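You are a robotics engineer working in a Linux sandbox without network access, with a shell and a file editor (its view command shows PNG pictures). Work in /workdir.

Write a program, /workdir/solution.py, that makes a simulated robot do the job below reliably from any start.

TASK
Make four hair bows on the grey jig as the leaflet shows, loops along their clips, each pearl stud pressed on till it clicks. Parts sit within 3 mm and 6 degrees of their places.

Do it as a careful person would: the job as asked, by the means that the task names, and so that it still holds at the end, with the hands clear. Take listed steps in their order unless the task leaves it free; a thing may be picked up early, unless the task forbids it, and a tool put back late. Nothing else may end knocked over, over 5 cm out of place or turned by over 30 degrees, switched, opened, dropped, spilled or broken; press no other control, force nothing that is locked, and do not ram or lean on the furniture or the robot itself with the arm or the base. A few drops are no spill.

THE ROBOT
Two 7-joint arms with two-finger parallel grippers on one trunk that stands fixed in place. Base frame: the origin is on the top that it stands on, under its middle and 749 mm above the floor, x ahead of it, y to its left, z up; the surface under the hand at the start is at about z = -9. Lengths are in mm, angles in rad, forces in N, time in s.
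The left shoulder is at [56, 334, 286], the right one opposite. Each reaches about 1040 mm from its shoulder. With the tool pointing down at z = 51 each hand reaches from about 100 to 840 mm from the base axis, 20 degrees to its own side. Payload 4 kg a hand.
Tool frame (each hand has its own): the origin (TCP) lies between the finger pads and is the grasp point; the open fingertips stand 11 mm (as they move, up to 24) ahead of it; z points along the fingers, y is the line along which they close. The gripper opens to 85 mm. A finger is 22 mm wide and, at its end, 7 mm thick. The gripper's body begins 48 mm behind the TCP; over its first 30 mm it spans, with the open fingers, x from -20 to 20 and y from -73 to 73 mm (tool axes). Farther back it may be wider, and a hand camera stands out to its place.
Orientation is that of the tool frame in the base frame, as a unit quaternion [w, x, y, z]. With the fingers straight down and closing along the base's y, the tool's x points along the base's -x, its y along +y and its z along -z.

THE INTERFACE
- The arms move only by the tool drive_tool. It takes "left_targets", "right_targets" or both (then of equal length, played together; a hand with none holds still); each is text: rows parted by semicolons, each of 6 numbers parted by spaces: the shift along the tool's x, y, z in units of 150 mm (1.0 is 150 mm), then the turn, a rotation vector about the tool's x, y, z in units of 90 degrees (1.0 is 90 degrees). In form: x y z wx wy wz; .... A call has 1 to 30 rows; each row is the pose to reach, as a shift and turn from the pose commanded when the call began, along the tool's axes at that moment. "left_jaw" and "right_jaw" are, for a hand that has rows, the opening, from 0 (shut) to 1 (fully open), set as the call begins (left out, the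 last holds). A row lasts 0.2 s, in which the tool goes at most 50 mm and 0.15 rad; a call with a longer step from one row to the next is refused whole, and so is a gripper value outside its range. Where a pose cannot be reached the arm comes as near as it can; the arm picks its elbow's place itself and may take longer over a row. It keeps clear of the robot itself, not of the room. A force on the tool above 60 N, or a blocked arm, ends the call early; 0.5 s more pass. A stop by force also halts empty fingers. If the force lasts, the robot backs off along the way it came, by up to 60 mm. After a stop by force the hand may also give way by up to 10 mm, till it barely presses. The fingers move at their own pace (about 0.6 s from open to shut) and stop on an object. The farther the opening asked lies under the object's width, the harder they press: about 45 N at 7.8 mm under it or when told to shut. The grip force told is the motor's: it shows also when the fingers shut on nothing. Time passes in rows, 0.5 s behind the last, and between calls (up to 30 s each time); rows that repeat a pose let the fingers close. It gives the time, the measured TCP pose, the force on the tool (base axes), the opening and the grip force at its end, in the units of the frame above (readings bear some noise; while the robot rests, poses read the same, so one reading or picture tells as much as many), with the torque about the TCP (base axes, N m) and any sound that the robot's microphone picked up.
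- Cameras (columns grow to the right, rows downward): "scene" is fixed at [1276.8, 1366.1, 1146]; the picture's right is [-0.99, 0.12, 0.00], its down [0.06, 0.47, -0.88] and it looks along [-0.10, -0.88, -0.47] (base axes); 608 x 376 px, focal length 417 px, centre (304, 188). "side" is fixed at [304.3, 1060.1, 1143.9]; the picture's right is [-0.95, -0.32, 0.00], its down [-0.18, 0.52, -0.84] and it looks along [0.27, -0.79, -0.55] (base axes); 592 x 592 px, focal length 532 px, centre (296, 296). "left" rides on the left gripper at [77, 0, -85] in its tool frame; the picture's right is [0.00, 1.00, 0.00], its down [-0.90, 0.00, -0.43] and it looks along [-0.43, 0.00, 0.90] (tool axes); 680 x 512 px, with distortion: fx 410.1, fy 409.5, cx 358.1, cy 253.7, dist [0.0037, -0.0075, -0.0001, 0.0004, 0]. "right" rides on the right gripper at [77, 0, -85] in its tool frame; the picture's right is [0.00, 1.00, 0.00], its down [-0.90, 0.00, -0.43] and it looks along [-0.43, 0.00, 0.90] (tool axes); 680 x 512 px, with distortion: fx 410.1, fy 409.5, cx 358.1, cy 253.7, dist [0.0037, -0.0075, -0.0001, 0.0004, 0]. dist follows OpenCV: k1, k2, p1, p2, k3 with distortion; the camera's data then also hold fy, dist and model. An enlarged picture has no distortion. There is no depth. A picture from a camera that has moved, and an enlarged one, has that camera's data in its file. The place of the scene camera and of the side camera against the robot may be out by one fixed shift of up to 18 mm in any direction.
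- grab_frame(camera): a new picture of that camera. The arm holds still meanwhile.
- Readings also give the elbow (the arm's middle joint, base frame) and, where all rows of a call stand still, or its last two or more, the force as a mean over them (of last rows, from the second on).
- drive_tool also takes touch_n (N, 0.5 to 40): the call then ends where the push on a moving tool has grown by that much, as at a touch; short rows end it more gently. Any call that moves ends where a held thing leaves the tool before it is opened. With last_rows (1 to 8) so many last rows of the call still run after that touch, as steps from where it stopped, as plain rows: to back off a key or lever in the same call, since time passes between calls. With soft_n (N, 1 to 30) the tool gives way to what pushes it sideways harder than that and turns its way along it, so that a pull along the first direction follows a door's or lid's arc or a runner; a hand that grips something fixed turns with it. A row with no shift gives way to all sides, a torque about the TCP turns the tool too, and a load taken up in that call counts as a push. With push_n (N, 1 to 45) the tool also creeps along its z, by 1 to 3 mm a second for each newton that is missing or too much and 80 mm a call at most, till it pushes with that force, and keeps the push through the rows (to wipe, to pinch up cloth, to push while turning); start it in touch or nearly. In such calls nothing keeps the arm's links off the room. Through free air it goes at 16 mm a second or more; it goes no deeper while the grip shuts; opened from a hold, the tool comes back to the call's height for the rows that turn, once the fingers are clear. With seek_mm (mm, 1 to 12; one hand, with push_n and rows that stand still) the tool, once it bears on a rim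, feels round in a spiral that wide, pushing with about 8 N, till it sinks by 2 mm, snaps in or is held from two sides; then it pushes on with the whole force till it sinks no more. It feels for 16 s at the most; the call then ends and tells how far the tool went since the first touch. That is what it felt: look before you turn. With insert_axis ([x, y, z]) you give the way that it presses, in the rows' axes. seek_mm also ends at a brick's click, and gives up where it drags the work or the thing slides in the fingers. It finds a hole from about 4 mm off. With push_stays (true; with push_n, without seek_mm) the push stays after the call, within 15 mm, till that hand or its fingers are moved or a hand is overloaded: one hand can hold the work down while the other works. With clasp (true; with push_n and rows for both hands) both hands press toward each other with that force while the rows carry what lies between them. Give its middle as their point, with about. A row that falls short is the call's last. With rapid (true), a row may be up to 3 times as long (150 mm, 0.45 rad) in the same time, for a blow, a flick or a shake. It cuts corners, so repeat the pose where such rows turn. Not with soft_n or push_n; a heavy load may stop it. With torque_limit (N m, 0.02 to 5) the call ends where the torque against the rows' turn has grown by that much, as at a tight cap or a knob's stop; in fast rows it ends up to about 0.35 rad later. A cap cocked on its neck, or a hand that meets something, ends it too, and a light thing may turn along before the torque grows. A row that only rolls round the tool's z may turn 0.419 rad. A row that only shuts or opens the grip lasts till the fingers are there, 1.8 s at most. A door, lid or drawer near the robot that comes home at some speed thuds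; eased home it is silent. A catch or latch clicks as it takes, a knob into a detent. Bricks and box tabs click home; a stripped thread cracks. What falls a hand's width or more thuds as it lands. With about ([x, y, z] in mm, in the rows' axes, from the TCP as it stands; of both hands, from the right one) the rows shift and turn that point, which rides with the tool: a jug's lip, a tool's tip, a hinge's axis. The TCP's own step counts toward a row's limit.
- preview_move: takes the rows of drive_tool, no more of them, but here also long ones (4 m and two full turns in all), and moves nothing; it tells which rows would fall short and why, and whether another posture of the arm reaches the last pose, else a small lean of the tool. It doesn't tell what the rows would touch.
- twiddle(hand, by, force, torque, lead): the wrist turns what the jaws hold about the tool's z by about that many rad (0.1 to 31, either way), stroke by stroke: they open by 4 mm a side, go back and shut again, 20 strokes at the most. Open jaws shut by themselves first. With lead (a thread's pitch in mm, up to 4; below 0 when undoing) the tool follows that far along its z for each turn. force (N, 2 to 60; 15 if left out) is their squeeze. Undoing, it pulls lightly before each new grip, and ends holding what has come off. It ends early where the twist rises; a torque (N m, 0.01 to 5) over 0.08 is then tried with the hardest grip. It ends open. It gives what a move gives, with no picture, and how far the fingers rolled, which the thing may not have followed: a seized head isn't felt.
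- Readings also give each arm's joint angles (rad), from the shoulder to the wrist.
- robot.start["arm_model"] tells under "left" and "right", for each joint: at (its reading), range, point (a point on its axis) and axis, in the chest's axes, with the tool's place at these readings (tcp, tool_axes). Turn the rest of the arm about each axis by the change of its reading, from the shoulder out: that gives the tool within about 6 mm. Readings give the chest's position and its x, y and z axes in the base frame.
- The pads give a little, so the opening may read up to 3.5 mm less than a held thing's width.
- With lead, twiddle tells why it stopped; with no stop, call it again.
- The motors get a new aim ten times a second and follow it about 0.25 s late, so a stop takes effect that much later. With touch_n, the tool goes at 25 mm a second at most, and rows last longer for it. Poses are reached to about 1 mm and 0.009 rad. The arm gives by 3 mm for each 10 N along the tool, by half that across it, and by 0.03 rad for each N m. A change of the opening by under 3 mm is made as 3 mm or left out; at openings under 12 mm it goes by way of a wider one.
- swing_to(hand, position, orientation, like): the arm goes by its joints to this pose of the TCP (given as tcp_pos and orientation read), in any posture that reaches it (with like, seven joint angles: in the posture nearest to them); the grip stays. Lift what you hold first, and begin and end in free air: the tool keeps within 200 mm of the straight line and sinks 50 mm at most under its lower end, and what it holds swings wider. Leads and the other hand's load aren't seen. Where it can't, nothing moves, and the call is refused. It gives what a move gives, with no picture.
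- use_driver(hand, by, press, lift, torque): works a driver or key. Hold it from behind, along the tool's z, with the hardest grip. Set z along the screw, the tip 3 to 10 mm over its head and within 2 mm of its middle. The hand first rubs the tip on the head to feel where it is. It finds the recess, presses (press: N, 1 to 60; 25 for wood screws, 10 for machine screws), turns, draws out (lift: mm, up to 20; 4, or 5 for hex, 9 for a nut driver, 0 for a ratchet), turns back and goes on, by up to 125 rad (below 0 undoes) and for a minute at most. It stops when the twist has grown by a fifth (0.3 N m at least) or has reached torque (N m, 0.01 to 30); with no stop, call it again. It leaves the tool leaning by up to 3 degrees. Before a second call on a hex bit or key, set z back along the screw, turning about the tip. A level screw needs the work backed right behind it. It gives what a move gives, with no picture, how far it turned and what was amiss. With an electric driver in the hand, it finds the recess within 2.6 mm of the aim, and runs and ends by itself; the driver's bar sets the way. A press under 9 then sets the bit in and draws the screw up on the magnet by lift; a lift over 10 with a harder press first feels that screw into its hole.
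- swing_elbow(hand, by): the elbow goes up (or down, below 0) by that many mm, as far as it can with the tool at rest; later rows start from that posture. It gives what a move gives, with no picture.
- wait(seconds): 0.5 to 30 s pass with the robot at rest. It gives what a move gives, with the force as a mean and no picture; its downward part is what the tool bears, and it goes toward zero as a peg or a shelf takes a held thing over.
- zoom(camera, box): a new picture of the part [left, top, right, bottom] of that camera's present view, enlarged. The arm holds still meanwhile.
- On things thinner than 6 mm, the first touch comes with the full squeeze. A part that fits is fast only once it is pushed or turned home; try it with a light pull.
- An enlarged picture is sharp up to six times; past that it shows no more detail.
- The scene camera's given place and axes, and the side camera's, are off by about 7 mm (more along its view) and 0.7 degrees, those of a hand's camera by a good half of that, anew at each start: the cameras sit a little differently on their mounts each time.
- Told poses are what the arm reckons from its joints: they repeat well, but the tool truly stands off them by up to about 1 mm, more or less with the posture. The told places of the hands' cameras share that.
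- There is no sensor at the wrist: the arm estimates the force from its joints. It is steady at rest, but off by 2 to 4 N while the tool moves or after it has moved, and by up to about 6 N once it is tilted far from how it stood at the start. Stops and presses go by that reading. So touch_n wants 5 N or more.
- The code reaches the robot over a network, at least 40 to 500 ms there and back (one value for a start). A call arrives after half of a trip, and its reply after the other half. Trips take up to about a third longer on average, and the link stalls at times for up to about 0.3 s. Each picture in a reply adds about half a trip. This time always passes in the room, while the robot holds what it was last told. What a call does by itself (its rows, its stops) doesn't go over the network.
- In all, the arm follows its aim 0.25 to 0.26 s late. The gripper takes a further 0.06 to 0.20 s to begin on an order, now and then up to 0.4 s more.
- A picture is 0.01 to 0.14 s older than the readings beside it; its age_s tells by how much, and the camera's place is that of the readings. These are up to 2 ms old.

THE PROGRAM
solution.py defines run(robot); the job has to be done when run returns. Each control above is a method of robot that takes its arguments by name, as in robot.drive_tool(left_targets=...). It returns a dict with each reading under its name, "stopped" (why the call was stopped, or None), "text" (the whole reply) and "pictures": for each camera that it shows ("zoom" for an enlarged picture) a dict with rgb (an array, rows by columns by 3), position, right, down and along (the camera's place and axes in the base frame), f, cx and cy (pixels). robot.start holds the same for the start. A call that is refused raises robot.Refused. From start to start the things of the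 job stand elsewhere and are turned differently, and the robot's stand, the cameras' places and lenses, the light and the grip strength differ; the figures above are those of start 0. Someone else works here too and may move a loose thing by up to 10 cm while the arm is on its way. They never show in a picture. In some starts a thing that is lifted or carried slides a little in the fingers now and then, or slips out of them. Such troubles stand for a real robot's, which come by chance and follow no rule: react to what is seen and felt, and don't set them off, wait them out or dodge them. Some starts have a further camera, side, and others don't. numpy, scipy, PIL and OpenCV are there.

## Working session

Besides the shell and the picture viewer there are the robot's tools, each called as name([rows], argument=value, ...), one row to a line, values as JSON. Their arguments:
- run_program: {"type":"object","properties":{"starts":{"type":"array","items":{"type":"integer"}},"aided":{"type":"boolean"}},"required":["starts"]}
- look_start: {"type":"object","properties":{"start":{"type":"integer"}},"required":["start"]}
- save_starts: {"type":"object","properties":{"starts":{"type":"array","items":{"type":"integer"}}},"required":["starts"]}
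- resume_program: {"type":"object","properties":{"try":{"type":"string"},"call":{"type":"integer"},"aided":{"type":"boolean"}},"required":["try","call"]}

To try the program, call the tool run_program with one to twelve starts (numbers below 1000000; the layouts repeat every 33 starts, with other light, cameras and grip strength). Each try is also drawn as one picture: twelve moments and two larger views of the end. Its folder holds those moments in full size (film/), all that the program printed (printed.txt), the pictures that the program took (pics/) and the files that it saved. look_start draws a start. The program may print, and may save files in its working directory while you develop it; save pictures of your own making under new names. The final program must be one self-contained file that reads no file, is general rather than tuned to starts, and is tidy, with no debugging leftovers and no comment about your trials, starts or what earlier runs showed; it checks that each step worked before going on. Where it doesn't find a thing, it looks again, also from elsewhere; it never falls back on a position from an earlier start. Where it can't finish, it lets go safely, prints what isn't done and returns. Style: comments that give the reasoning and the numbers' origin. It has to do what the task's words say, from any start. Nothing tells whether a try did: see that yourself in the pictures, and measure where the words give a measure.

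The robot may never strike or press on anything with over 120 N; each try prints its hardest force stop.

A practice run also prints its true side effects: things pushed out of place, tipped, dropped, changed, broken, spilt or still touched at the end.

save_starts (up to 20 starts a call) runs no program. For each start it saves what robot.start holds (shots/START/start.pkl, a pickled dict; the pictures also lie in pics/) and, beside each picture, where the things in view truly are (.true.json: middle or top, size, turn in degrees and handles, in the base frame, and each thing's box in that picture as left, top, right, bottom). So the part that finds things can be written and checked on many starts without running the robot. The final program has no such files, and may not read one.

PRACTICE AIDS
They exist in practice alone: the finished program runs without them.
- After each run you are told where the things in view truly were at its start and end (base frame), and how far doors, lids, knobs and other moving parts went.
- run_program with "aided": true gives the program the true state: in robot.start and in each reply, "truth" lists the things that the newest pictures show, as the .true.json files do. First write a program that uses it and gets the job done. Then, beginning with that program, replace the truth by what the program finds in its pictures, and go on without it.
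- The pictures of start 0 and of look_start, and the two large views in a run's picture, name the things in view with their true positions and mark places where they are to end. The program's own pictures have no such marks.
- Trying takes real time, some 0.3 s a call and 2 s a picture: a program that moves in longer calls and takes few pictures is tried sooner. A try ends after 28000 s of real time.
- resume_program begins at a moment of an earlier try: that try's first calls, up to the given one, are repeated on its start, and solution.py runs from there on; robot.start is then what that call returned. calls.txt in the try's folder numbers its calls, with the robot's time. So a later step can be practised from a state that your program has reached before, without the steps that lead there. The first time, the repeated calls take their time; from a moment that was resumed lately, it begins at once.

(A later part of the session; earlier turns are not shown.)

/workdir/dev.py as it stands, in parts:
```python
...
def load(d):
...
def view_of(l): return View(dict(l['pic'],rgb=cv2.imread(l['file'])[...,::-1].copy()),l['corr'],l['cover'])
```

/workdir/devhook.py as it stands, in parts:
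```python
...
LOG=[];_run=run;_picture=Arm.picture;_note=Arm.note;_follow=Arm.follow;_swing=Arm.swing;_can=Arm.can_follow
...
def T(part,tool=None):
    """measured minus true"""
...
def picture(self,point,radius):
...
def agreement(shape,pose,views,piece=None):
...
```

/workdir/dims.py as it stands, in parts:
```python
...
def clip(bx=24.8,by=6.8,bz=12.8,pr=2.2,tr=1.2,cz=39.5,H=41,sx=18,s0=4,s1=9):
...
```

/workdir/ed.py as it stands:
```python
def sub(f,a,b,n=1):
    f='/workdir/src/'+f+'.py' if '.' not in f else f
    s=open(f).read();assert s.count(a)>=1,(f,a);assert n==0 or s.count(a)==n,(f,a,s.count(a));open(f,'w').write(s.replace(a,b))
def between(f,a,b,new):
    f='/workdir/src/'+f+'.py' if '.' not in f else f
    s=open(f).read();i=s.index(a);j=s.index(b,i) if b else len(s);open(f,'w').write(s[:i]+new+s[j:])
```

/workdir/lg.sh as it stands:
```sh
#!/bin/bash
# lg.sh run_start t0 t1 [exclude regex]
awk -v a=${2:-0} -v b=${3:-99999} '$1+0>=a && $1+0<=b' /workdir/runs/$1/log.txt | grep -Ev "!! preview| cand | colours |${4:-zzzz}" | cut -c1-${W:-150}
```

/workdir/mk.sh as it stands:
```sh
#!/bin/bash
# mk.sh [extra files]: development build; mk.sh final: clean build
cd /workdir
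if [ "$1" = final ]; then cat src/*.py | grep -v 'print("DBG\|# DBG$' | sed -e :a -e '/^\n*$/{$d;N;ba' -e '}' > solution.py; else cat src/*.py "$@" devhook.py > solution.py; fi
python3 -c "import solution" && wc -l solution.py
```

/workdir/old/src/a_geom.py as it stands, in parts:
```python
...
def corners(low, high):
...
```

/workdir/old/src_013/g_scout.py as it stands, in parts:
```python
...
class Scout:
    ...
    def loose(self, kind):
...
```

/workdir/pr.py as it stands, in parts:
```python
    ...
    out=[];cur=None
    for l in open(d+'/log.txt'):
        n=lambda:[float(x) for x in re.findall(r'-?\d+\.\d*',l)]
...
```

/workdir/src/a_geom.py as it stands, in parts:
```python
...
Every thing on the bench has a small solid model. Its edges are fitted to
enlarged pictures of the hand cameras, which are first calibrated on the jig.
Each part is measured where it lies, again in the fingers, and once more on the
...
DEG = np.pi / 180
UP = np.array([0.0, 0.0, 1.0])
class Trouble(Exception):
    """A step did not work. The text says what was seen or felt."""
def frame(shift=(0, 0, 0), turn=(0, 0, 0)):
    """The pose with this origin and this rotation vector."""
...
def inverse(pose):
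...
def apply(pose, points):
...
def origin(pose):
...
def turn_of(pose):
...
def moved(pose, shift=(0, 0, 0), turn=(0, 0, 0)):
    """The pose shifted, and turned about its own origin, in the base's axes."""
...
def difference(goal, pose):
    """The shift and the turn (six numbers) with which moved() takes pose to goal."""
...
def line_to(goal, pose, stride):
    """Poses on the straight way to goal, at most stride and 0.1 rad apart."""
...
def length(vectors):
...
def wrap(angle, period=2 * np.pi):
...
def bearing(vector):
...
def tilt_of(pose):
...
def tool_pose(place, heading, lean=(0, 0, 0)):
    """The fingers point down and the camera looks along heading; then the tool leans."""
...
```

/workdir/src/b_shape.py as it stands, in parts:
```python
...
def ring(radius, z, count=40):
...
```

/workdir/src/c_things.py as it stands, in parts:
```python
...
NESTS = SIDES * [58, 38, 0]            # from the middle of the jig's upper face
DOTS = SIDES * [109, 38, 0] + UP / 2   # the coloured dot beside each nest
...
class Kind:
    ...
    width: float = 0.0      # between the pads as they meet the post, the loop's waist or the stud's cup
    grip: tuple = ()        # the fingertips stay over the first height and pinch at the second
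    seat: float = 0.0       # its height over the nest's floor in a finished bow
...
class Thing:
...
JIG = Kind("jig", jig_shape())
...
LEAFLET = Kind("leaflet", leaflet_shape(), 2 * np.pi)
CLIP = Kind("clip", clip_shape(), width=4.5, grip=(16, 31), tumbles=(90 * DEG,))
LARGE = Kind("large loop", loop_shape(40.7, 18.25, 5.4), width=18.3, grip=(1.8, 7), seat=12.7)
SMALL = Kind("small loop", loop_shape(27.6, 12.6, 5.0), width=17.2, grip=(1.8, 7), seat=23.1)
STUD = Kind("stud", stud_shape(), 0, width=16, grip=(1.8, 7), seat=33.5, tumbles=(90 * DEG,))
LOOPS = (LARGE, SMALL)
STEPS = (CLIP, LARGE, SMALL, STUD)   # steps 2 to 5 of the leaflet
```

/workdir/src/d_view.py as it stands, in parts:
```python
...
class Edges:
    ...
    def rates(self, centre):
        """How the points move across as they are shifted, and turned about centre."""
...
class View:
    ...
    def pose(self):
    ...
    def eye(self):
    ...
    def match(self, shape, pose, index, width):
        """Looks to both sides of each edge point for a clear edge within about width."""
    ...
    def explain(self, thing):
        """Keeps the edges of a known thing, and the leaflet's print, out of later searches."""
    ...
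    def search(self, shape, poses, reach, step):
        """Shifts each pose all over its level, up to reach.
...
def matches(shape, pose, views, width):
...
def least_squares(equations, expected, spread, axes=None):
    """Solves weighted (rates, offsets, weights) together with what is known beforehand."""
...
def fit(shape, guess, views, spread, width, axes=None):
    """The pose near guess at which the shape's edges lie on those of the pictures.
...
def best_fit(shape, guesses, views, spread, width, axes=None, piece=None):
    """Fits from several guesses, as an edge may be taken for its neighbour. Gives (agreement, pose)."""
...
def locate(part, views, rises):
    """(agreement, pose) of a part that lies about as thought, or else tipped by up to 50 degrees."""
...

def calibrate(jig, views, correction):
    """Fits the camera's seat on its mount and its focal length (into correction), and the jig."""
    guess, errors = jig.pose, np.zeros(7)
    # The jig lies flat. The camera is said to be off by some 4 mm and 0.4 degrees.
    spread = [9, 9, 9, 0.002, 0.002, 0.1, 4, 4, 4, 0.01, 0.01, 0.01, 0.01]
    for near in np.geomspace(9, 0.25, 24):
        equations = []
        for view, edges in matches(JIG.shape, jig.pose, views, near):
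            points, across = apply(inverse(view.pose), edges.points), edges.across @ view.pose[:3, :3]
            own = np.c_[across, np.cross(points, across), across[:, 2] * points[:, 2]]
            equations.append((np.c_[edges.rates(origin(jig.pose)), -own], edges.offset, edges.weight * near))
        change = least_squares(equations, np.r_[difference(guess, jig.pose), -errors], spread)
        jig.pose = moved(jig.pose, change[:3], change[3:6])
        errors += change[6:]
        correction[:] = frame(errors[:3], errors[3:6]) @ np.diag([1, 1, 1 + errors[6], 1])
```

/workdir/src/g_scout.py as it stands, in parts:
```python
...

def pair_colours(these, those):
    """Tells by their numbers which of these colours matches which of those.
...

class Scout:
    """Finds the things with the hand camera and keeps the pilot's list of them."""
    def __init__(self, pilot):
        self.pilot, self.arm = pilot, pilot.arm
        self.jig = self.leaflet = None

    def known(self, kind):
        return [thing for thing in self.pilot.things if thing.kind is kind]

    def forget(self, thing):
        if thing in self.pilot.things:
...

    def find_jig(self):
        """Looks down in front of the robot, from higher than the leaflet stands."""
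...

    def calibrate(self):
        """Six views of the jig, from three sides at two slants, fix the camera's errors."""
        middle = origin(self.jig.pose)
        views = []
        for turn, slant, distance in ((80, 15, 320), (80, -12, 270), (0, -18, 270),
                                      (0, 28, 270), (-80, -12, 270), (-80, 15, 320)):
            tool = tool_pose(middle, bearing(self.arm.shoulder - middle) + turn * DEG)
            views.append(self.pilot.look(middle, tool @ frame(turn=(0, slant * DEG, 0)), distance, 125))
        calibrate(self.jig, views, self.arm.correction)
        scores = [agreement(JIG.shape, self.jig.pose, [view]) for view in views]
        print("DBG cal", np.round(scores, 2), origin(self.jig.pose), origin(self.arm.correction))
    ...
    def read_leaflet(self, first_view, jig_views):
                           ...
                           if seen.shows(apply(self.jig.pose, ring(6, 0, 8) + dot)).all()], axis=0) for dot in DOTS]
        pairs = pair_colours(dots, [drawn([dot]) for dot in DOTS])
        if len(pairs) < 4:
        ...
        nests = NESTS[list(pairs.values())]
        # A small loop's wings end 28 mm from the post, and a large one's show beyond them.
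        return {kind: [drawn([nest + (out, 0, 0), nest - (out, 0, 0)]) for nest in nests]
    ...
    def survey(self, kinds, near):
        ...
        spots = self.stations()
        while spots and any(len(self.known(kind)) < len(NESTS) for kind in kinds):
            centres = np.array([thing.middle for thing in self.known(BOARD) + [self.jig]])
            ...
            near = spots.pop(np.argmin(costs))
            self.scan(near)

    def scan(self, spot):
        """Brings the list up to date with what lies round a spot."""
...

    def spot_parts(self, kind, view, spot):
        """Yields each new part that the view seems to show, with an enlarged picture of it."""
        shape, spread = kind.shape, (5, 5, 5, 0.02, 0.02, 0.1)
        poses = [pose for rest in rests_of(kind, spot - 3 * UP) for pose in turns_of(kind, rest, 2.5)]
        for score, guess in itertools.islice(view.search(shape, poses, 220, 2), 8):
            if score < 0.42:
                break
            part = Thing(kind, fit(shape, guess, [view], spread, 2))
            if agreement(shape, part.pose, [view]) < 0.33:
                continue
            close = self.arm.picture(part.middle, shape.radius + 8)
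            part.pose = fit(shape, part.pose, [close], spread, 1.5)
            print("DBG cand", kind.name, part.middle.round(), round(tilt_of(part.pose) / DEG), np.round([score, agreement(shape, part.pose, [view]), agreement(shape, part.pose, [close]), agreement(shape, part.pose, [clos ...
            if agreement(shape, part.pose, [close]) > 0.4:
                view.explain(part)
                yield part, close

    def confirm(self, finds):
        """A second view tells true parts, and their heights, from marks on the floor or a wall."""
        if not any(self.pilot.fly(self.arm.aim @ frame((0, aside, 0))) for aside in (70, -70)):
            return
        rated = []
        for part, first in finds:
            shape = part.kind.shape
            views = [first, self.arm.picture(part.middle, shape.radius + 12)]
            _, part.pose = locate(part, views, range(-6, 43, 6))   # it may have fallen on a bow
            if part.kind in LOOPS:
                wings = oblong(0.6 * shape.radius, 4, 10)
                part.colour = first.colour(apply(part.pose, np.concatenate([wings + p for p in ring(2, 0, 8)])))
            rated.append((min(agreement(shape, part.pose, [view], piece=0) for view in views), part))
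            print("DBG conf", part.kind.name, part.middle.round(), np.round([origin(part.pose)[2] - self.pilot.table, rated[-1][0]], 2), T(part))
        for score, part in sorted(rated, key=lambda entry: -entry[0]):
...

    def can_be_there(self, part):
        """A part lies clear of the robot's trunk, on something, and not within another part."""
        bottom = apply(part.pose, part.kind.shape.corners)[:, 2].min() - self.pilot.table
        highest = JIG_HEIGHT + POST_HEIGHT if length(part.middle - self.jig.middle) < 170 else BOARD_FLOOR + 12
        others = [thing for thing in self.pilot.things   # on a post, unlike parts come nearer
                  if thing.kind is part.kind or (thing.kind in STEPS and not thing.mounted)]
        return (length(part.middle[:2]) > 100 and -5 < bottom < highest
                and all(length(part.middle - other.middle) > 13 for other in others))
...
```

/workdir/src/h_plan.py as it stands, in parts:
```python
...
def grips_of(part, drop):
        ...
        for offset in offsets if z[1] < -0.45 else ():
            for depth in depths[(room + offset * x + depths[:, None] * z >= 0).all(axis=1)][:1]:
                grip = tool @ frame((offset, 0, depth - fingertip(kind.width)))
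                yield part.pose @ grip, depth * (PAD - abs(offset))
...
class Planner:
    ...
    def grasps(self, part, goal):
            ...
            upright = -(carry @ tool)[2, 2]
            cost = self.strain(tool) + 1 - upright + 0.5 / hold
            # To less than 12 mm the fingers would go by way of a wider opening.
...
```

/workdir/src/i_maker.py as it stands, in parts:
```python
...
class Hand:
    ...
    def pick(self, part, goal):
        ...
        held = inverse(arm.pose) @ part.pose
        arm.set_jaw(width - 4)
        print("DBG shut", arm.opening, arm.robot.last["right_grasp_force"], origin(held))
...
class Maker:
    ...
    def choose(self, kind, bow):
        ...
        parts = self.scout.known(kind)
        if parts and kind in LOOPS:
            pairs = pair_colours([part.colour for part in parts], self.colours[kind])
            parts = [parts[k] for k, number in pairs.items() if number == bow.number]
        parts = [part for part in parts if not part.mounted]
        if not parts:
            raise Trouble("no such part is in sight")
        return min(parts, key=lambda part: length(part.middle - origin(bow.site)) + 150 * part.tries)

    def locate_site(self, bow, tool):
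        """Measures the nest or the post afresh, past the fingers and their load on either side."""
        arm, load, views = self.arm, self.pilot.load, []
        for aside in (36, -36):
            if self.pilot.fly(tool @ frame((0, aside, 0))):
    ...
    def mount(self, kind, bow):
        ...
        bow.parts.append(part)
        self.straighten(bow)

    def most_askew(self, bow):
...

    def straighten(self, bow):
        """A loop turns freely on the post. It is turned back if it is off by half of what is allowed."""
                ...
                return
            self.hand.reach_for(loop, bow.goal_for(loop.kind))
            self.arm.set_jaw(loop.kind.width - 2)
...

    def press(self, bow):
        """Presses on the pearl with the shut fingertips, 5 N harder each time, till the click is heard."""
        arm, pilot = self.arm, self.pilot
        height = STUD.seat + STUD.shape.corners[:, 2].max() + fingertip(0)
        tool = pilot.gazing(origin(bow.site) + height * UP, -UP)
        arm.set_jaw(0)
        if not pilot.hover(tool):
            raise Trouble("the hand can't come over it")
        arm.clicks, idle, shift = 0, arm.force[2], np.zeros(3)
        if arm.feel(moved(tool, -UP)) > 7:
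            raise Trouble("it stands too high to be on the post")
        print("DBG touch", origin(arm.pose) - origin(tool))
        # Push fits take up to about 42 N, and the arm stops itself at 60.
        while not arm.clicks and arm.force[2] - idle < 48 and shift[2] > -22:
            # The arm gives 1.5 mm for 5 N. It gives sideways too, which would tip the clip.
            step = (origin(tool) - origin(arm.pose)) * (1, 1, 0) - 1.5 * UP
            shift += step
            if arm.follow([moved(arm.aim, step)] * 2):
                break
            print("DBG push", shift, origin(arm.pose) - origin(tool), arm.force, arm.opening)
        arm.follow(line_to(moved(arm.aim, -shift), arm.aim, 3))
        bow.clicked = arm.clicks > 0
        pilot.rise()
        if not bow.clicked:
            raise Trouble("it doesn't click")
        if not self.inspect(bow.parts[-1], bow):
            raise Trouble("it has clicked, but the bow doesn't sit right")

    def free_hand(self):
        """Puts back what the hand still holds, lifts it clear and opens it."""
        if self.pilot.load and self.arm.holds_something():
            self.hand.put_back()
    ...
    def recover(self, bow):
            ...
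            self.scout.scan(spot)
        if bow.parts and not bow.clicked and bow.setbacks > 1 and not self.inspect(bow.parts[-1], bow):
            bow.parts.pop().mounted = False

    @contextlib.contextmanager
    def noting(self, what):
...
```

View /workdir/tmp/m.png

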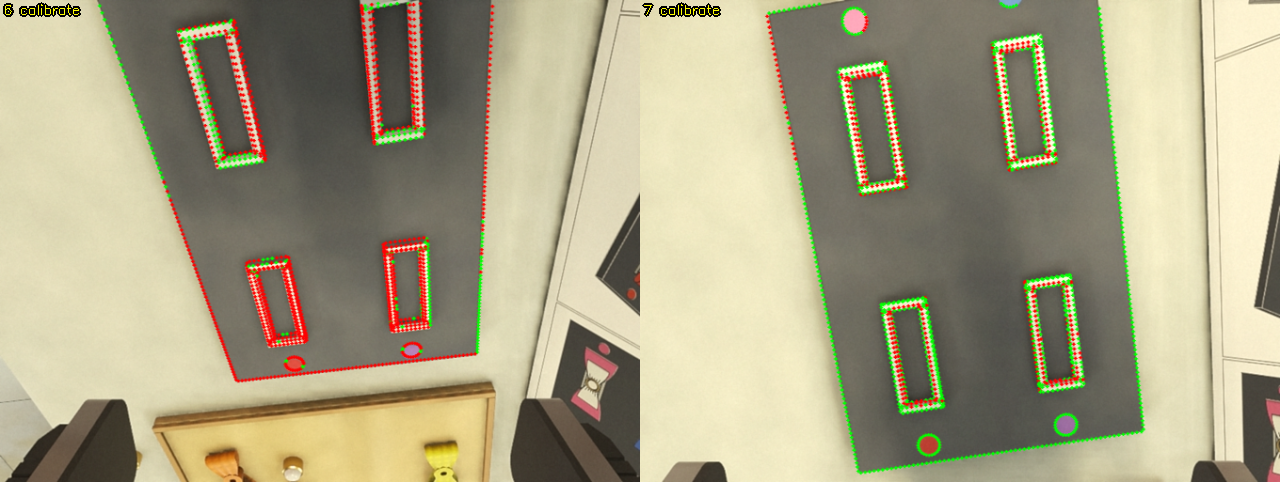

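```bash
cd /workdir && cat > t6.py <<'E'
from dev import *
import glob
def calibrate2(jig, views, correction,st=.5,sr=.001):
    guess, errors = jig.pose, np.zeros(7 + 6 * len(views));told=[v.told for v in views]
    spread = [9, 9, 9, 0.002, 0.002, 0.1, 4, 4, 4, 0.01, 0.01, 0.01, 0.01] + ([st]*3+[sr]*3) * len(views)
    for near in np.geomspace(9, 0.25, 24):
        equations = []
        for view, edges in matches(JIG.shape, jig.pose, views, near):
            points, across = apply(inverse(view.pose), edges.points), edges.across @ view.pose[:3, :3]
            own = np.c_[across, np.cross(points, across), across[:, 2] * points[:, 2]]
            each = np.kron(np.eye(len(views))[views.index(view)], edges.rates(view.eye))
            equations.append((np.c_[edges.rates(origin(jig.pose)), -own,-each], edges.offset, edges.weight * near))
        change = least_squares(equations, np.r_[difference(guess, jig.pose), -errors], spread)
        jig.pose = moved(jig.pose, change[:3], change[3:6])
        errors += change[6:]
        correction[:] = frame(errors[:3], errors[3:6]) @ np.diag([1, 1, 1 + errors[6], 1])
        for v,t,e in zip(views,told,errors[7:].reshape(-1,2,3)): v.told=moved(t,*e)
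    return errors[7:].reshape(-1,6)
for d in sorted(glob.glob('runs/01[34]*')):
    tr,L=load(d);corr=np.eye(4)
    g=max([f for l in L if l['tag']=='find_jig' for f in l['fits']],key=lambda f:f[2])[1]
    import re
    Y=[float(m) for l in open(d+'/log.txt') if ' measure ' in l and 'stud' not in l for m in re.findall(r'yaw (-?[\d.]+)',l)]
    out=d[5:]+' Tyaw %.2f'%(np.median(Y) if Y else 9)
    for f in (calibrate,calibrate2):
        V=[view_of(l) for l in L if l['tag']=='calibrate'];corr=np.eye(4)
        for v in V: v.correction=corr
        jig=Thing(JIG,g);e=f(jig,V,corr)
        out+=' | %s %.2f %s min %.2f'%((origin(jig.pose)-tr[0]['centre']-(0,0,5)).round(1),wrap(bearing(jig.pose[:,0])/DEG-tr[0]['yaw'],180),(turn_of(corr)/DEG).round(2),min(agreement(JIG.shape,jig.pose,[v]) for v in V))
    print(out,e[:,:3].std().round(2),(e[:,3:].std()*1000).round(2))
E
python3 t6.py
```

```text
013_start0 Tyaw -0.60 | [ 0.1 -0.2  0.1] -0.96 [-0.08 -0.1   0.73] min 0.67 | [ 0.1 -0.1  0.2] -0.48 [-0.08  0.04  0.27] min 0.70 0.1 0.15
013_start1 Tyaw -0.10 | [-0.3  1.8  0.3] -0.10 [-0.07  0.11  0.13] min 0.62 | [-0.3  1.9  0.4] 0.04 [0.05 0.22 0.02] min 0.72 0.15 0.17
013_start11 Tyaw 0.00 | [ 0.  -0.8  0.1] -0.14 [-0.24  0.26 -0.32] min 0.59 | [ 0.1 -0.9  0.4] -0.37 [-0.21  0.14 -0.12] min 0.69 0.15 0.18
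013_start12 Tyaw 0.00 | [0.2 0.1 0.2] 0.22 [0.27 0.37 0.14] min 0.69 | [0.1 0.1 0.7] 0.33 [0.34 0.43 0.04] min 0.70 0.07 0.13
013_start19 Tyaw 0.30 | [0.3 1.1 0.8] 0.49 [-0.16 -0.34 -0.14] min 0.64 | [1.4 0.3 4.3] 0.29 [-0.24 -0.44  0.06] min 0.13 0.72 0.86
013_start48 Tyaw -0.10 | [ 0.5  0.3 -0.5] 0.24 [-0.15 -0.14 -0.22] min 0.60 | [ 0.5  0.3 -0.8] 0.25 [-0.19 -0.22 -0.26] min 0.60 0.08 0.09
014_start11 Tyaw 0.00 | [ 0.  -0.7  0.1] -0.11 [-0.22  0.3  -0.34] min 0.63 | [ 0.1 -0.8  0.3] -0.37 [-0.21  0.14 -0.13] min 0.70 0.14 0.17
014_start12 Tyaw 0.00 | [0.1 0.1 0.3] 0.14 [0.41 0.37 0.23] min 0.69 | [0.1 0.2 0.6] 0.34 [0.35 0.44 0.04] min 0.70 0.11 0.14
014_start2 Tyaw 0.10 | [ 0.2 -0.1 -0.2] 0.43 [-0.3  -0.17 -0.06] min 0.67 | [ 0.2 -0.1  0.4] 0.24 [-0.23 -0.33  0.09] min 0.69 0.09 0.16
014_start33 Tyaw -0.20 | [ 0.3 -0.3  0.4] -0.30 [-0.18  0.5  -0.43] min 0.63 | [ 0.2 -0.3  0.6] -0.46 [-0.21  0.23 -0.35] min 0.69 0.13 0.17
014_start4 Tyaw -0.90 | [-1.8 -0.8  0.2] -0.99 [-0.43 -0.37  0.77] min 0.34 | [-1.7 -0.7  0.9] -0.36 [-0.18 -0.11  0.16] min 0.70 0.22 0.23
014_start6 Tyaw 9.00 | [-0.2  0.6 -0.2] -0.19 [ 0.26 -0.83  0.21] min 0.61 | [-0.3  0.6  0. ] 0.09 [ 0.29 -0.58 -0.01] min 0.62 0.12 0.15
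```

```bash
cd /workdir && python3 - <<'E'
from ed import *
between('d_view','def calibrate(jig',None,'''def calibrate(jig, views, correction):
    """Fits the camera's seat on its mount and its focal length (into correction), and the jig.

    The arm errs a little too, so each view has an error of its own. At first that takes up
    all by which the view misses the jig; the fit then moves what is common to the camera.
    """
    guess, told = jig.pose, [view.told for view in views]
    errors = np.zeros(7)
    for view in views:
        guesses = [pose for _, pose in itertools.islice(view.search(JIG.shape, [guess], 21, 3), 3)]
        _, seen = best_fit(JIG.shape, [guess, *guesses], [view], (9, 9, 9, 0.01, 0.01, 0.03), 5)
        errors = np.r_[errors, difference(guess @ inverse(seen) @ view.told, view.told)]
    # The jig lies flat. The camera is said to be off by some 4 mm and 0.4 degrees.
    spread = np.r_[9, 9, 9, 0.002, 0.002, 0.1, 4, 4, 4, [0.01] * 4, ([0.4] * 3 + [0.0008] * 3) * len(views)]
    for near in np.geomspace(2, 0.25, 12):
        equations = []
        for view, pose, error in zip(views, told, errors[7:].reshape(-1, 2, 3)):
            view.told = moved(pose, *error)
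        for view, edges in matches(JIG.shape, jig.pose, views, near):
            points, across = apply(inverse(view.pose), edges.points), edges.across @ view.pose[:3, :3]
            common = np.c_[across, np.cross(points, across), across[:, 2] * points[:, 2]]
            own = np.kron(np.eye(len(views))[views.index(view)], edges.rates(view.eye))
            equations.append((np.c_[edges.rates(origin(jig.pose)), -common, -own],
                              edges.offset, edges.weight * near))
        change = least_squares(equations, np.r_[difference(guess, jig.pose), -errors], spread)
        jig.pose = moved(jig.pose, change[:3], change[3:6])
        errors += change[6:]
        correction[:] = frame(errors[:3], errors[3:6]) @ np.diag([1, 1, 1 + errors[6], 1])


''')
between('g_scout','    def calibrate(self):','        calibrate(self.jig','''    def calibrate(self):
        """Views of the jig from three sides, at several slants and offsets, fix the camera's errors."""
        middle = origin(self.jig.pose)
        views = []
        for turn, slant, distance, aside in ((80, 15, 320, 40), (80, -12, 270, -40), (0, -18, 270, 0),
                                             (0, 10, 290, -90), (0, 10, 290, 90), (0, 28, 270, 0),
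                                             (-80, -12, 270, 40), (-80, 15, 320, -40)):
            tool = tool_pose(middle, bearing(self.arm.shoulder - middle) + turn * DEG)
            views.append(self.pilot.look(middle, tool @ frame(turn=(0, slant * DEG, 0)), distance, 125, aside))
''')
between('t6.py','def calibrate2','for d in','')
sub('t6.py','(calibrate,calibrate2)','(calibrate,)')
sub('t6.py',',e[:,:3].std().round(2),(e[:,3:].std()*1000).round(2)',',origin(corr)')
E
time python3 t6.py
```

```text
013_start0 Tyaw -0.60 | [ 0.1 -0.1  0.1] -0.50 [-0.08  0.03  0.29] min 0.70 [-1.22 -3.44 -0.15]
013_start1 Tyaw -0.10 | [-0.3  1.9  0.3] 0.03 [0.05 0.21 0.02] min 0.72 [1.52 0.91 1.17]
013_start11 Tyaw 0.00 | [ 0.1 -0.9  0.4] -0.36 [-0.21  0.15 -0.13] min 0.69 [-3.12 -2.95 -5.76]
013_start12 Tyaw 0.00 | [0.1 0.1 0.6] 0.33 [0.34 0.43 0.04] min 0.70 [-1.7  -5.84  1.47]
013_start19 Tyaw 0.30 | [0.3 1.  1.1] 0.42 [-0.3  -0.41 -0.07] min 0.71 [-6.08 -2.03  3.94]
013_start48 Tyaw -0.10 | [ 0.5  0.3 -0.7] 0.26 [-0.19 -0.21 -0.27] min 0.60 [-0.97 -1.11 -6.82]
014_start11 Tyaw 0.00 | [ 0.1 -0.8  0.3] -0.36 [-0.21  0.15 -0.13] min 0.70 [-3.15 -3.03 -5.73]
014_start12 Tyaw 0.00 | [0.1 0.2 0.4] 0.33 [0.35 0.44 0.05] min 0.70 [-1.72 -5.97  1.74]
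014_start2 Tyaw 0.10 | [ 0.2 -0.1  0.2] 0.24 [-0.23 -0.32  0.09] min 0.69 [-1.34 -5.23  5.11]
014_start33 Tyaw -0.20 | [ 0.3 -0.3  0.6] -0.44 [-0.21  0.24 -0.37] min 0.69 [-1.85 -0.76 -4.1 ]
014_start4 Tyaw -0.90 | [-1.7 -0.7  0.8] -0.39 [-0.18 -0.12  0.19] min 0.69 [-0.68  1.34  5.67]
014_start6 Tyaw 9.00 | [-0.3  0.6 -0. ] 0.08 [ 0.29 -0.59  0.  ] min 0.62 [-2.02 -1.59  0.4 ]
real	0m31.892s
user	0m38.823s
sys	0m0.192s
```

```bash
cd /workdir && cat > sl.py <<'E'
from dev import *
import glob,re
for d in sorted(sum([glob.glob(f'runs/{r}_*') for r in sys.argv[1:]],[])):
    tr,L=load(d);shut=0;jig=tr[0];J=frame(jig['centre'],jig['yaw']*DEG*UP);table=jig['centre'][2]-10.5
    for l in open(d+'/log.txt'):
        if ' shut ' in l: shut=float(l.split()[0])
        m=re.match(r' *([\d.]+) #(\d+) The (\w+).*(left the tool|slipped)',l)
        if m and int(m[2])+2<len(L):
            n=int(m[2])+1;h=origin(L[n]['tool']);C=[t for k in (n+1,n) for t in L[k]['truth'] or [] if m[3] in t['name']]
            old=[t for k in range(max(n-60,0),n-4) for t in L[k]['truth'] or [] if m[3] in t['name']]
            C=[t for t in C if not any(length(np.array(t['centre'])-o['centre'])<2 for o in old)] or C
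            if not C: print(d[5:],n,m[3],'?');continue
            t=min(C,key=lambda t:length((t['centre']-h)[:2]))
            print(d[5:],n,m[3],m[4][:4],'%.0fs'%(float(m[1])-shut),'hand z',round(h[2]-table),'off',(t['centre']-h)[:2].round(),'z',round(t['centre'][2]-table),'tilt',t['tilt'],'jig',apply(inverse(J),t['centre'])[:2].round())
E
python3 sl.py 013 014
```

```text
013_start1 187 large left 4s hand z 104 off [ 21. -40.] z 6 tilt 0 jig [-271.  135.]
013_start11 89 clip left 12s hand z 64 off [47. 49.] z 6 tilt 90 jig [  60. -105.]
013_start11 168 large left 3s hand z 104 off [ 18. -12.] z 14 tilt 0 jig [-216. -133.]
013_start12 96 clip left 2s hand z 117 off [4. 0.] z 28 tilt 0 jig [-402. -115.]
014_start11 203 large slip 14s hand z 103 off [0. 1.] z 78 tilt 0 jig [57. 37.]
014_start12 206 clip left 5s hand z 115 off [-13. -13.] z 36 tilt 0 jig [-92.  74.]
014_start12 252 large left 5s hand z 104 off [ 30. -36.] z 14 tilt 11 jig [-165.   59.]
014_start2 84 clip left 8s hand z 116 off [51. 84.] z 6 tilt 90 jig [ -42. -135.]
014_start2 95 clip left 8s hand z 129 off [-54. 113.] z 6 tilt 90 jig [ -39. -138.]
014_start2 110 clip left 1s hand z 118 off [5. 2.] z 28 tilt 0 jig [-386. -123.]
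014_start2 149 large slip 8s hand z 104 off [ 3. -2.] z 34 tilt 0 jig [ 58. -38.]
014_start33 143 large slip 14s hand z 104 off [ 1. -1.] z 84 tilt 0 jig [ 57. -38.]
014_start33 1755 large slip 13s hand z 104 off [ 0. -1.] z 34 tilt 0 jig [-59. -38.]
```

```bash
cd /workdir && python3 - <<'E'
from ed import *
# pinch openings and grips
sub('c_things','''    grip: tuple = ()  ''','''    squeeze: float = 0.0    # the opening that holds it with 20 N or more
    grip: tuple = ()  ''')
sub('c_things','width=4.5, grip','width=4.5, squeeze=1, grip')
sub('c_things','width=18.3, grip=(1.8, 7)','width=18.3, squeeze=9, grip=(1.8, 8.6)')
sub('c_things','width=17.2, grip=(1.8, 7)','width=17.2, squeeze=9, grip=(1.8, 8.6)')
sub('c_things','width=16, grip=(1.8, 7)','width=16, squeeze=11, grip=(1.8, 8.6)')
sub('i_maker','arm.set_jaw(width - 4)','arm.set_jaw(part.kind.squeeze)')
sub('h_plan','''            for depth in depths[(room + offset * x + depths[:, None] * z >= 0).all(axis=1)][:1]:
''','''            # The deepest grip is the best, but beside a rim or a nest's wall the tips must stay higher.
            for depth in depths[(room + offset * x + depths[:, None] * z >= 0).all(axis=1)][:19:9]:
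''')
sub('h_plan','0.5 / hold','1 / hold')
# colours
between('g_scout','def pair_colours','class Scout','''def colour_distances(these, those):
    """How unlike each of these colours is to each of those. Red and pink make about 0.1."""
    def hues(colours):
        red, green, blue = np.transpose(colours) / (np.sum(colours, axis=1) + 1.0)
        chroma = np.c_[(red - green) * 0.866, (red + green) / 2 - blue]
        return chroma / (length(chroma)[:, None] + 0.1)   # gloss pales a colour but keeps its hue
    return length(hues(these)[:, None] - hues(those)) ** 2


''')
between('g_scout','        pairs = pair_colours(dots','        # A small loop','''        # The jig lies as it is drawn, or turned by half a turn, which swaps opposite nests.
        unlike = colour_distances(dots, [drawn([dot]) for dot in DOTS])
        nests = np.roll(NESTS, min((0, 2), key=lambda k: np.trace(np.roll(unlike, k, axis=1))), axis=0)
        print("DBG dots", np.trace(unlike), np.trace(np.roll(unlike, 2, axis=1)))
''')
between('i_maker','        if parts and kind in LOOPS:','        return min(parts','''        if parts and kind in LOOPS:
            # Print and ribbon differ in hue, so the best whole pairing counts.
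            # With a loop missing, it is trusted only where it is also about the nearest.
            unlike = colour_distances([part.colour for part in parts], self.colours[kind])
            print("DBG colours", np.sort([sum(unlike[k, n] for n, k in enumerate(p)) for p in itertools.permutations(range(len(parts)), 4)])[:2].round(3))
            parts = [parts[k] for k, number in zip(*linear_sum_assignment(unlike)) if number == bow.number
                     and (not self.scout.lacks(kind) or unlike[k, number] < unlike[k].min() + 0.03)]
        parts = [part for part in parts if not part.mounted]
        if not parts:
            bow.setbacks += SETBACKS // 4   # the whole bench has been searched
            raise Trouble("no such part is in sight")
''')
# scout
sub('g_scout','''    def forget(self, thing):''','''    def lacks(self, kind):
        return len(self.known(kind)) < len(NESTS)

    def forget(self, thing):''')
sub('g_scout','any(len(self.known(kind)) < len(NESTS) for kind in kinds)','any(map(self.lacks, kinds))')
sub('g_scout','''            self.scan(near)
''','''            self.scan(near)
        self.surveyed = True
''')
sub('g_scout','''        self.jig = self.leaflet = None
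''','''        self.jig = self.leaflet = None
        self.surveyed = False
''')
between('g_scout','    def spot_parts(','    def confirm(','''    def spot_parts(self, kind, view, spot):
        """Yields each new part that the view seems to show, with an enlarged picture of it."""
        shape, best = kind.shape, 0
        flat = [pose for rest in rests_of(kind, spot - 3 * UP) for pose in turns_of(kind, rest, 2.5)]
        searches = [(flat, 220, (5, 5, 5, 0.02, 0.02, 0.1))]
        if self.surveyed and self.lacks(kind):   # it may have fallen onto something, and lean
            tips = np.r_[[(0, 0, 0)], ring(20 * DEG, 0, 6), ring(40 * DEG, 0, 8)]
            tipped = [moved(pose, rise * UP, tip) for pose in flat for rise in (8, 28) for tip in tips]
            searches.append((tipped, 130, (5, 5, 10, 0.1, 0.1, 0.1)))
        for poses, reach, spread in searches:
            for score, guess in itertools.islice(view.search(shape, poses, reach, 2), 8) if best < 0.7 else ():
                if score < 0.42:
                    break
                part = Thing(kind, fit(shape, guess, [view], spread, 2))
                if agreement(shape, part.pose, [view]) < 0.33:
                    continue
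                close = self.arm.picture(part.middle, shape.radius + 8)
                part.pose = fit(shape, part.pose, [close], spread, 1.5)
                print("DBG cand", kind.name, reach, part.middle.round(), round(tilt_of(part.pose) / DEG), np.round([score, agreement(shape, part.pose, [view]), agreement(shape, part.pose, [close]), agreement(shape, part.pose, [close], piece=0)], 2), T(part))
                score = agreement(shape, part.pose, [close])
                if score > 0.4:
                    best = max(best, score)
                    yield part, close
                if score > 0.7:
                    view.explain(part)

''')
sub('g_scout','''            _, part.pose = locate(part, views, range(-6, 43, 6))   # it may have fallen on a bow
''','''            _, part.pose = locate(part, views, np.arange(0, 60, 6) - self.height_of(part))
''')
sub('g_scout','''            rated.append((min(agreement(shape, part.pose, [view], piece=0) for view in views), part))
''','''            slack = (1, 1, 1, 0.002, 0.002, 0.002)   # from so far, the two views may differ by a millimetre
            rated.append((min(best_fit(shape, [part.pose], [view], slack, 1.5, piece=0)[0] for view in views), part))
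''')
sub('g_scout','''        bottom = apply(part.pose, part.kind.shape.corners)[:, 2].min() - self.pilot.table
        highest''','''        highest''')
sub('g_scout','-5 < bottom < highest','-5 < self.height_of(part) < highest')
sub('g_scout','''    def can_be_there(''','''    def height_of(self, part):
        return apply(part.pose, part.kind.shape.corners)[:, 2].min() - self.pilot.table

    def can_be_there(''')
# press
between('i_maker','    def press(self, bow):','    def free_hand(','''    def press(self, bow):
        """Presses on the pearl with the shut fingertips, a little harder each time, till the click is heard."""
        arm, stud = self.arm, bow.parts[-1]
        on_top = tool_pose((STUD.shape.corners[:, 2].max() + fingertip(0)) * UP, 0)
        tool = self.planner.setting(stud, inverse(on_top), bow.goal_for(STUD))
        arm.set_jaw(0)
        if tool is None or not self.pilot.hover(tool):
            raise Trouble("the hand can't come over it")
        arm.clicks, shift = 0, np.zeros(3)
        if arm.feel(moved(tool, -UP)) > 7:
            raise Trouble("it stands too high to be on the post")
        print("DBG touch", origin(arm.pose) - origin(tool))
        for _ in range(24):
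            # Push fits take up to about 42 N, the reading may be 4 N out, and the arm stops at 60.
            if arm.clicks or length(arm.force) > 53 or arm.pose[2, 3] < tool[2, 3] - 5:
                break
            # The arm gives by 1.5 mm for 3 to 5 N. It gives sideways too, which would tip the clip.
            step = (origin(tool) - origin(arm.pose)) * (1, 1, 0) - 1.5 * UP
            shift += step
            if arm.follow([moved(arm.aim, step)] * 2):
                break
            print("DBG push", shift, origin(arm.pose) - origin(tool), arm.force, arm.opening)
        arm.follow(line_to(moved(arm.aim, -shift), arm.aim, 3))
        bow.clicked = arm.clicks > 0
        self.pilot.rise()
        if not bow.clicked:
            raise Trouble("it doesn't click")
        if not self.inspect(stud, bow):
            raise Trouble("it has clicked, but the bow doesn't sit right")

''')
between('i_maker','        if bow.parts and not bow.clicked and bow.setbacks > 1','    @contextlib','''        if bow.setbacks > 1:
            self.follow_jig()
            if bow.parts and not bow.clicked and not self.is_covered(bow) and not self.inspect(bow.parts[-1], bow):
                bow.parts.pop().mounted = False

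    def is_covered(self, bow):
        """Whether a part that is still to go on may be lying on the bow and hiding it."""
        kind = STEPS[bow.step]
        near = [part for part in self.scout.known(kind) if length((part.middle - origin(bow.site))[:2]) < 50]
        return kind is not bow.parts[-1].kind and (self.scout.lacks(kind) or bool(near))

    def follow_jig(self):
        """The jig is loose. If it has been moved, all that is on it has gone along."""
        jig = self.scout.jig
        view = self.pilot.look(jig.middle, self.pilot.gazing(jig.middle, -UP), 400, WHOLE)
        found = self.scout.spot_large(JIG, view, origin(jig.pose), 130, 0.4) or jig
        change = min((pose @ inverse(jig.pose) for pose in likes_of(JIG, found.pose)),
                     key=lambda other: length(turn_of(other)))
        print("DBG jig", difference(change @ jig.pose, jig.pose))
        if max(length(difference(change @ bow.site, bow.site)[:3]) for bow in self.bows) > 2.5:
            for thing in [jig] + [part for bow in self.bows for part in bow.parts]:
                thing.pose = change @ thing.pose
            for bow in self.bows:
                bow.site = change @ bow.site

''')
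sub('devhook.py','''            s.n+=1
''','''            s.n+=1
            if s.t>LIMIT or time.process_time()>LIMIT/3: raise SystemExit('dev limit')
''')
sub('devhook.py','LOG=[];','LIMIT=globals().get("LIMIT",2200);LOG=[];')
E
./mk.sh; W=130 ./lg.sh 014_start11 2800 3170 | grep " yaw small\|====" | head -22
```

```text
1774 solution.py
2805.5 #747 ==== small loop 1
2850.7 #756 yaw small loop [-0.58  0.91] T[-0.6 -0.7  0.4] yaw 0.5 tilt 0
2850.7 #756 ==== small loop 2
2879.1 #761 ==== small loop 2
2931.2 #770 yaw small loop [-1.49  0.9 ] T[-0.3 -0.4  0.4] yaw 0.4 tilt 0
2931.2 #770 ==== small loop 3
2984.9 #779 yaw small loop [0.09 0.88] T[ 0.2 -0.4  0.4] yaw -0.2 tilt 0
2984.9 #779 ==== stud 1
3026.2 #788 yaw small loop [-2.97  0.97] T[-0.3 -0.8  0.4] yaw -0.1 tilt 0
3046.5 #790 ==== stud 2
3089.0 #799 yaw small loop [-1.5   0.94] T[-0.6 -0.1  0.4] yaw 0.4 tilt 0
3112.6 #801 ==== stud 3
3153.2 #810 yaw small loop [0.02 0.97] T[ 0.1 -0.   0.4] yaw -0.1 tilt 0
```

```bash
cd /workdir && python3 - <<'E'
from ed import *
between('i_maker','    def straighten(self, bow):','            self.hand.reach_for(loop','''    def straighten(self, bow, limit):
        """A loop turns freely on the post. It is turned back if it is off by more than the limit."""
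        for _ in range(5) if len(bow.parts) > 1 else ():
            loop, turn = self.most_askew(bow)
            if abs(turn) < limit:
                return
''')
sub('i_maker','        self.straighten(bow)\n','        self.straighten(bow, 2.5 * DEG)\n')
sub('i_maker','''but the bow doesn't sit right")
''','''but the bow doesn't sit right")
        self.straighten(bow, 4 * DEG)
''')
E
./mk.sh
```

```text
1775 solution.py
```

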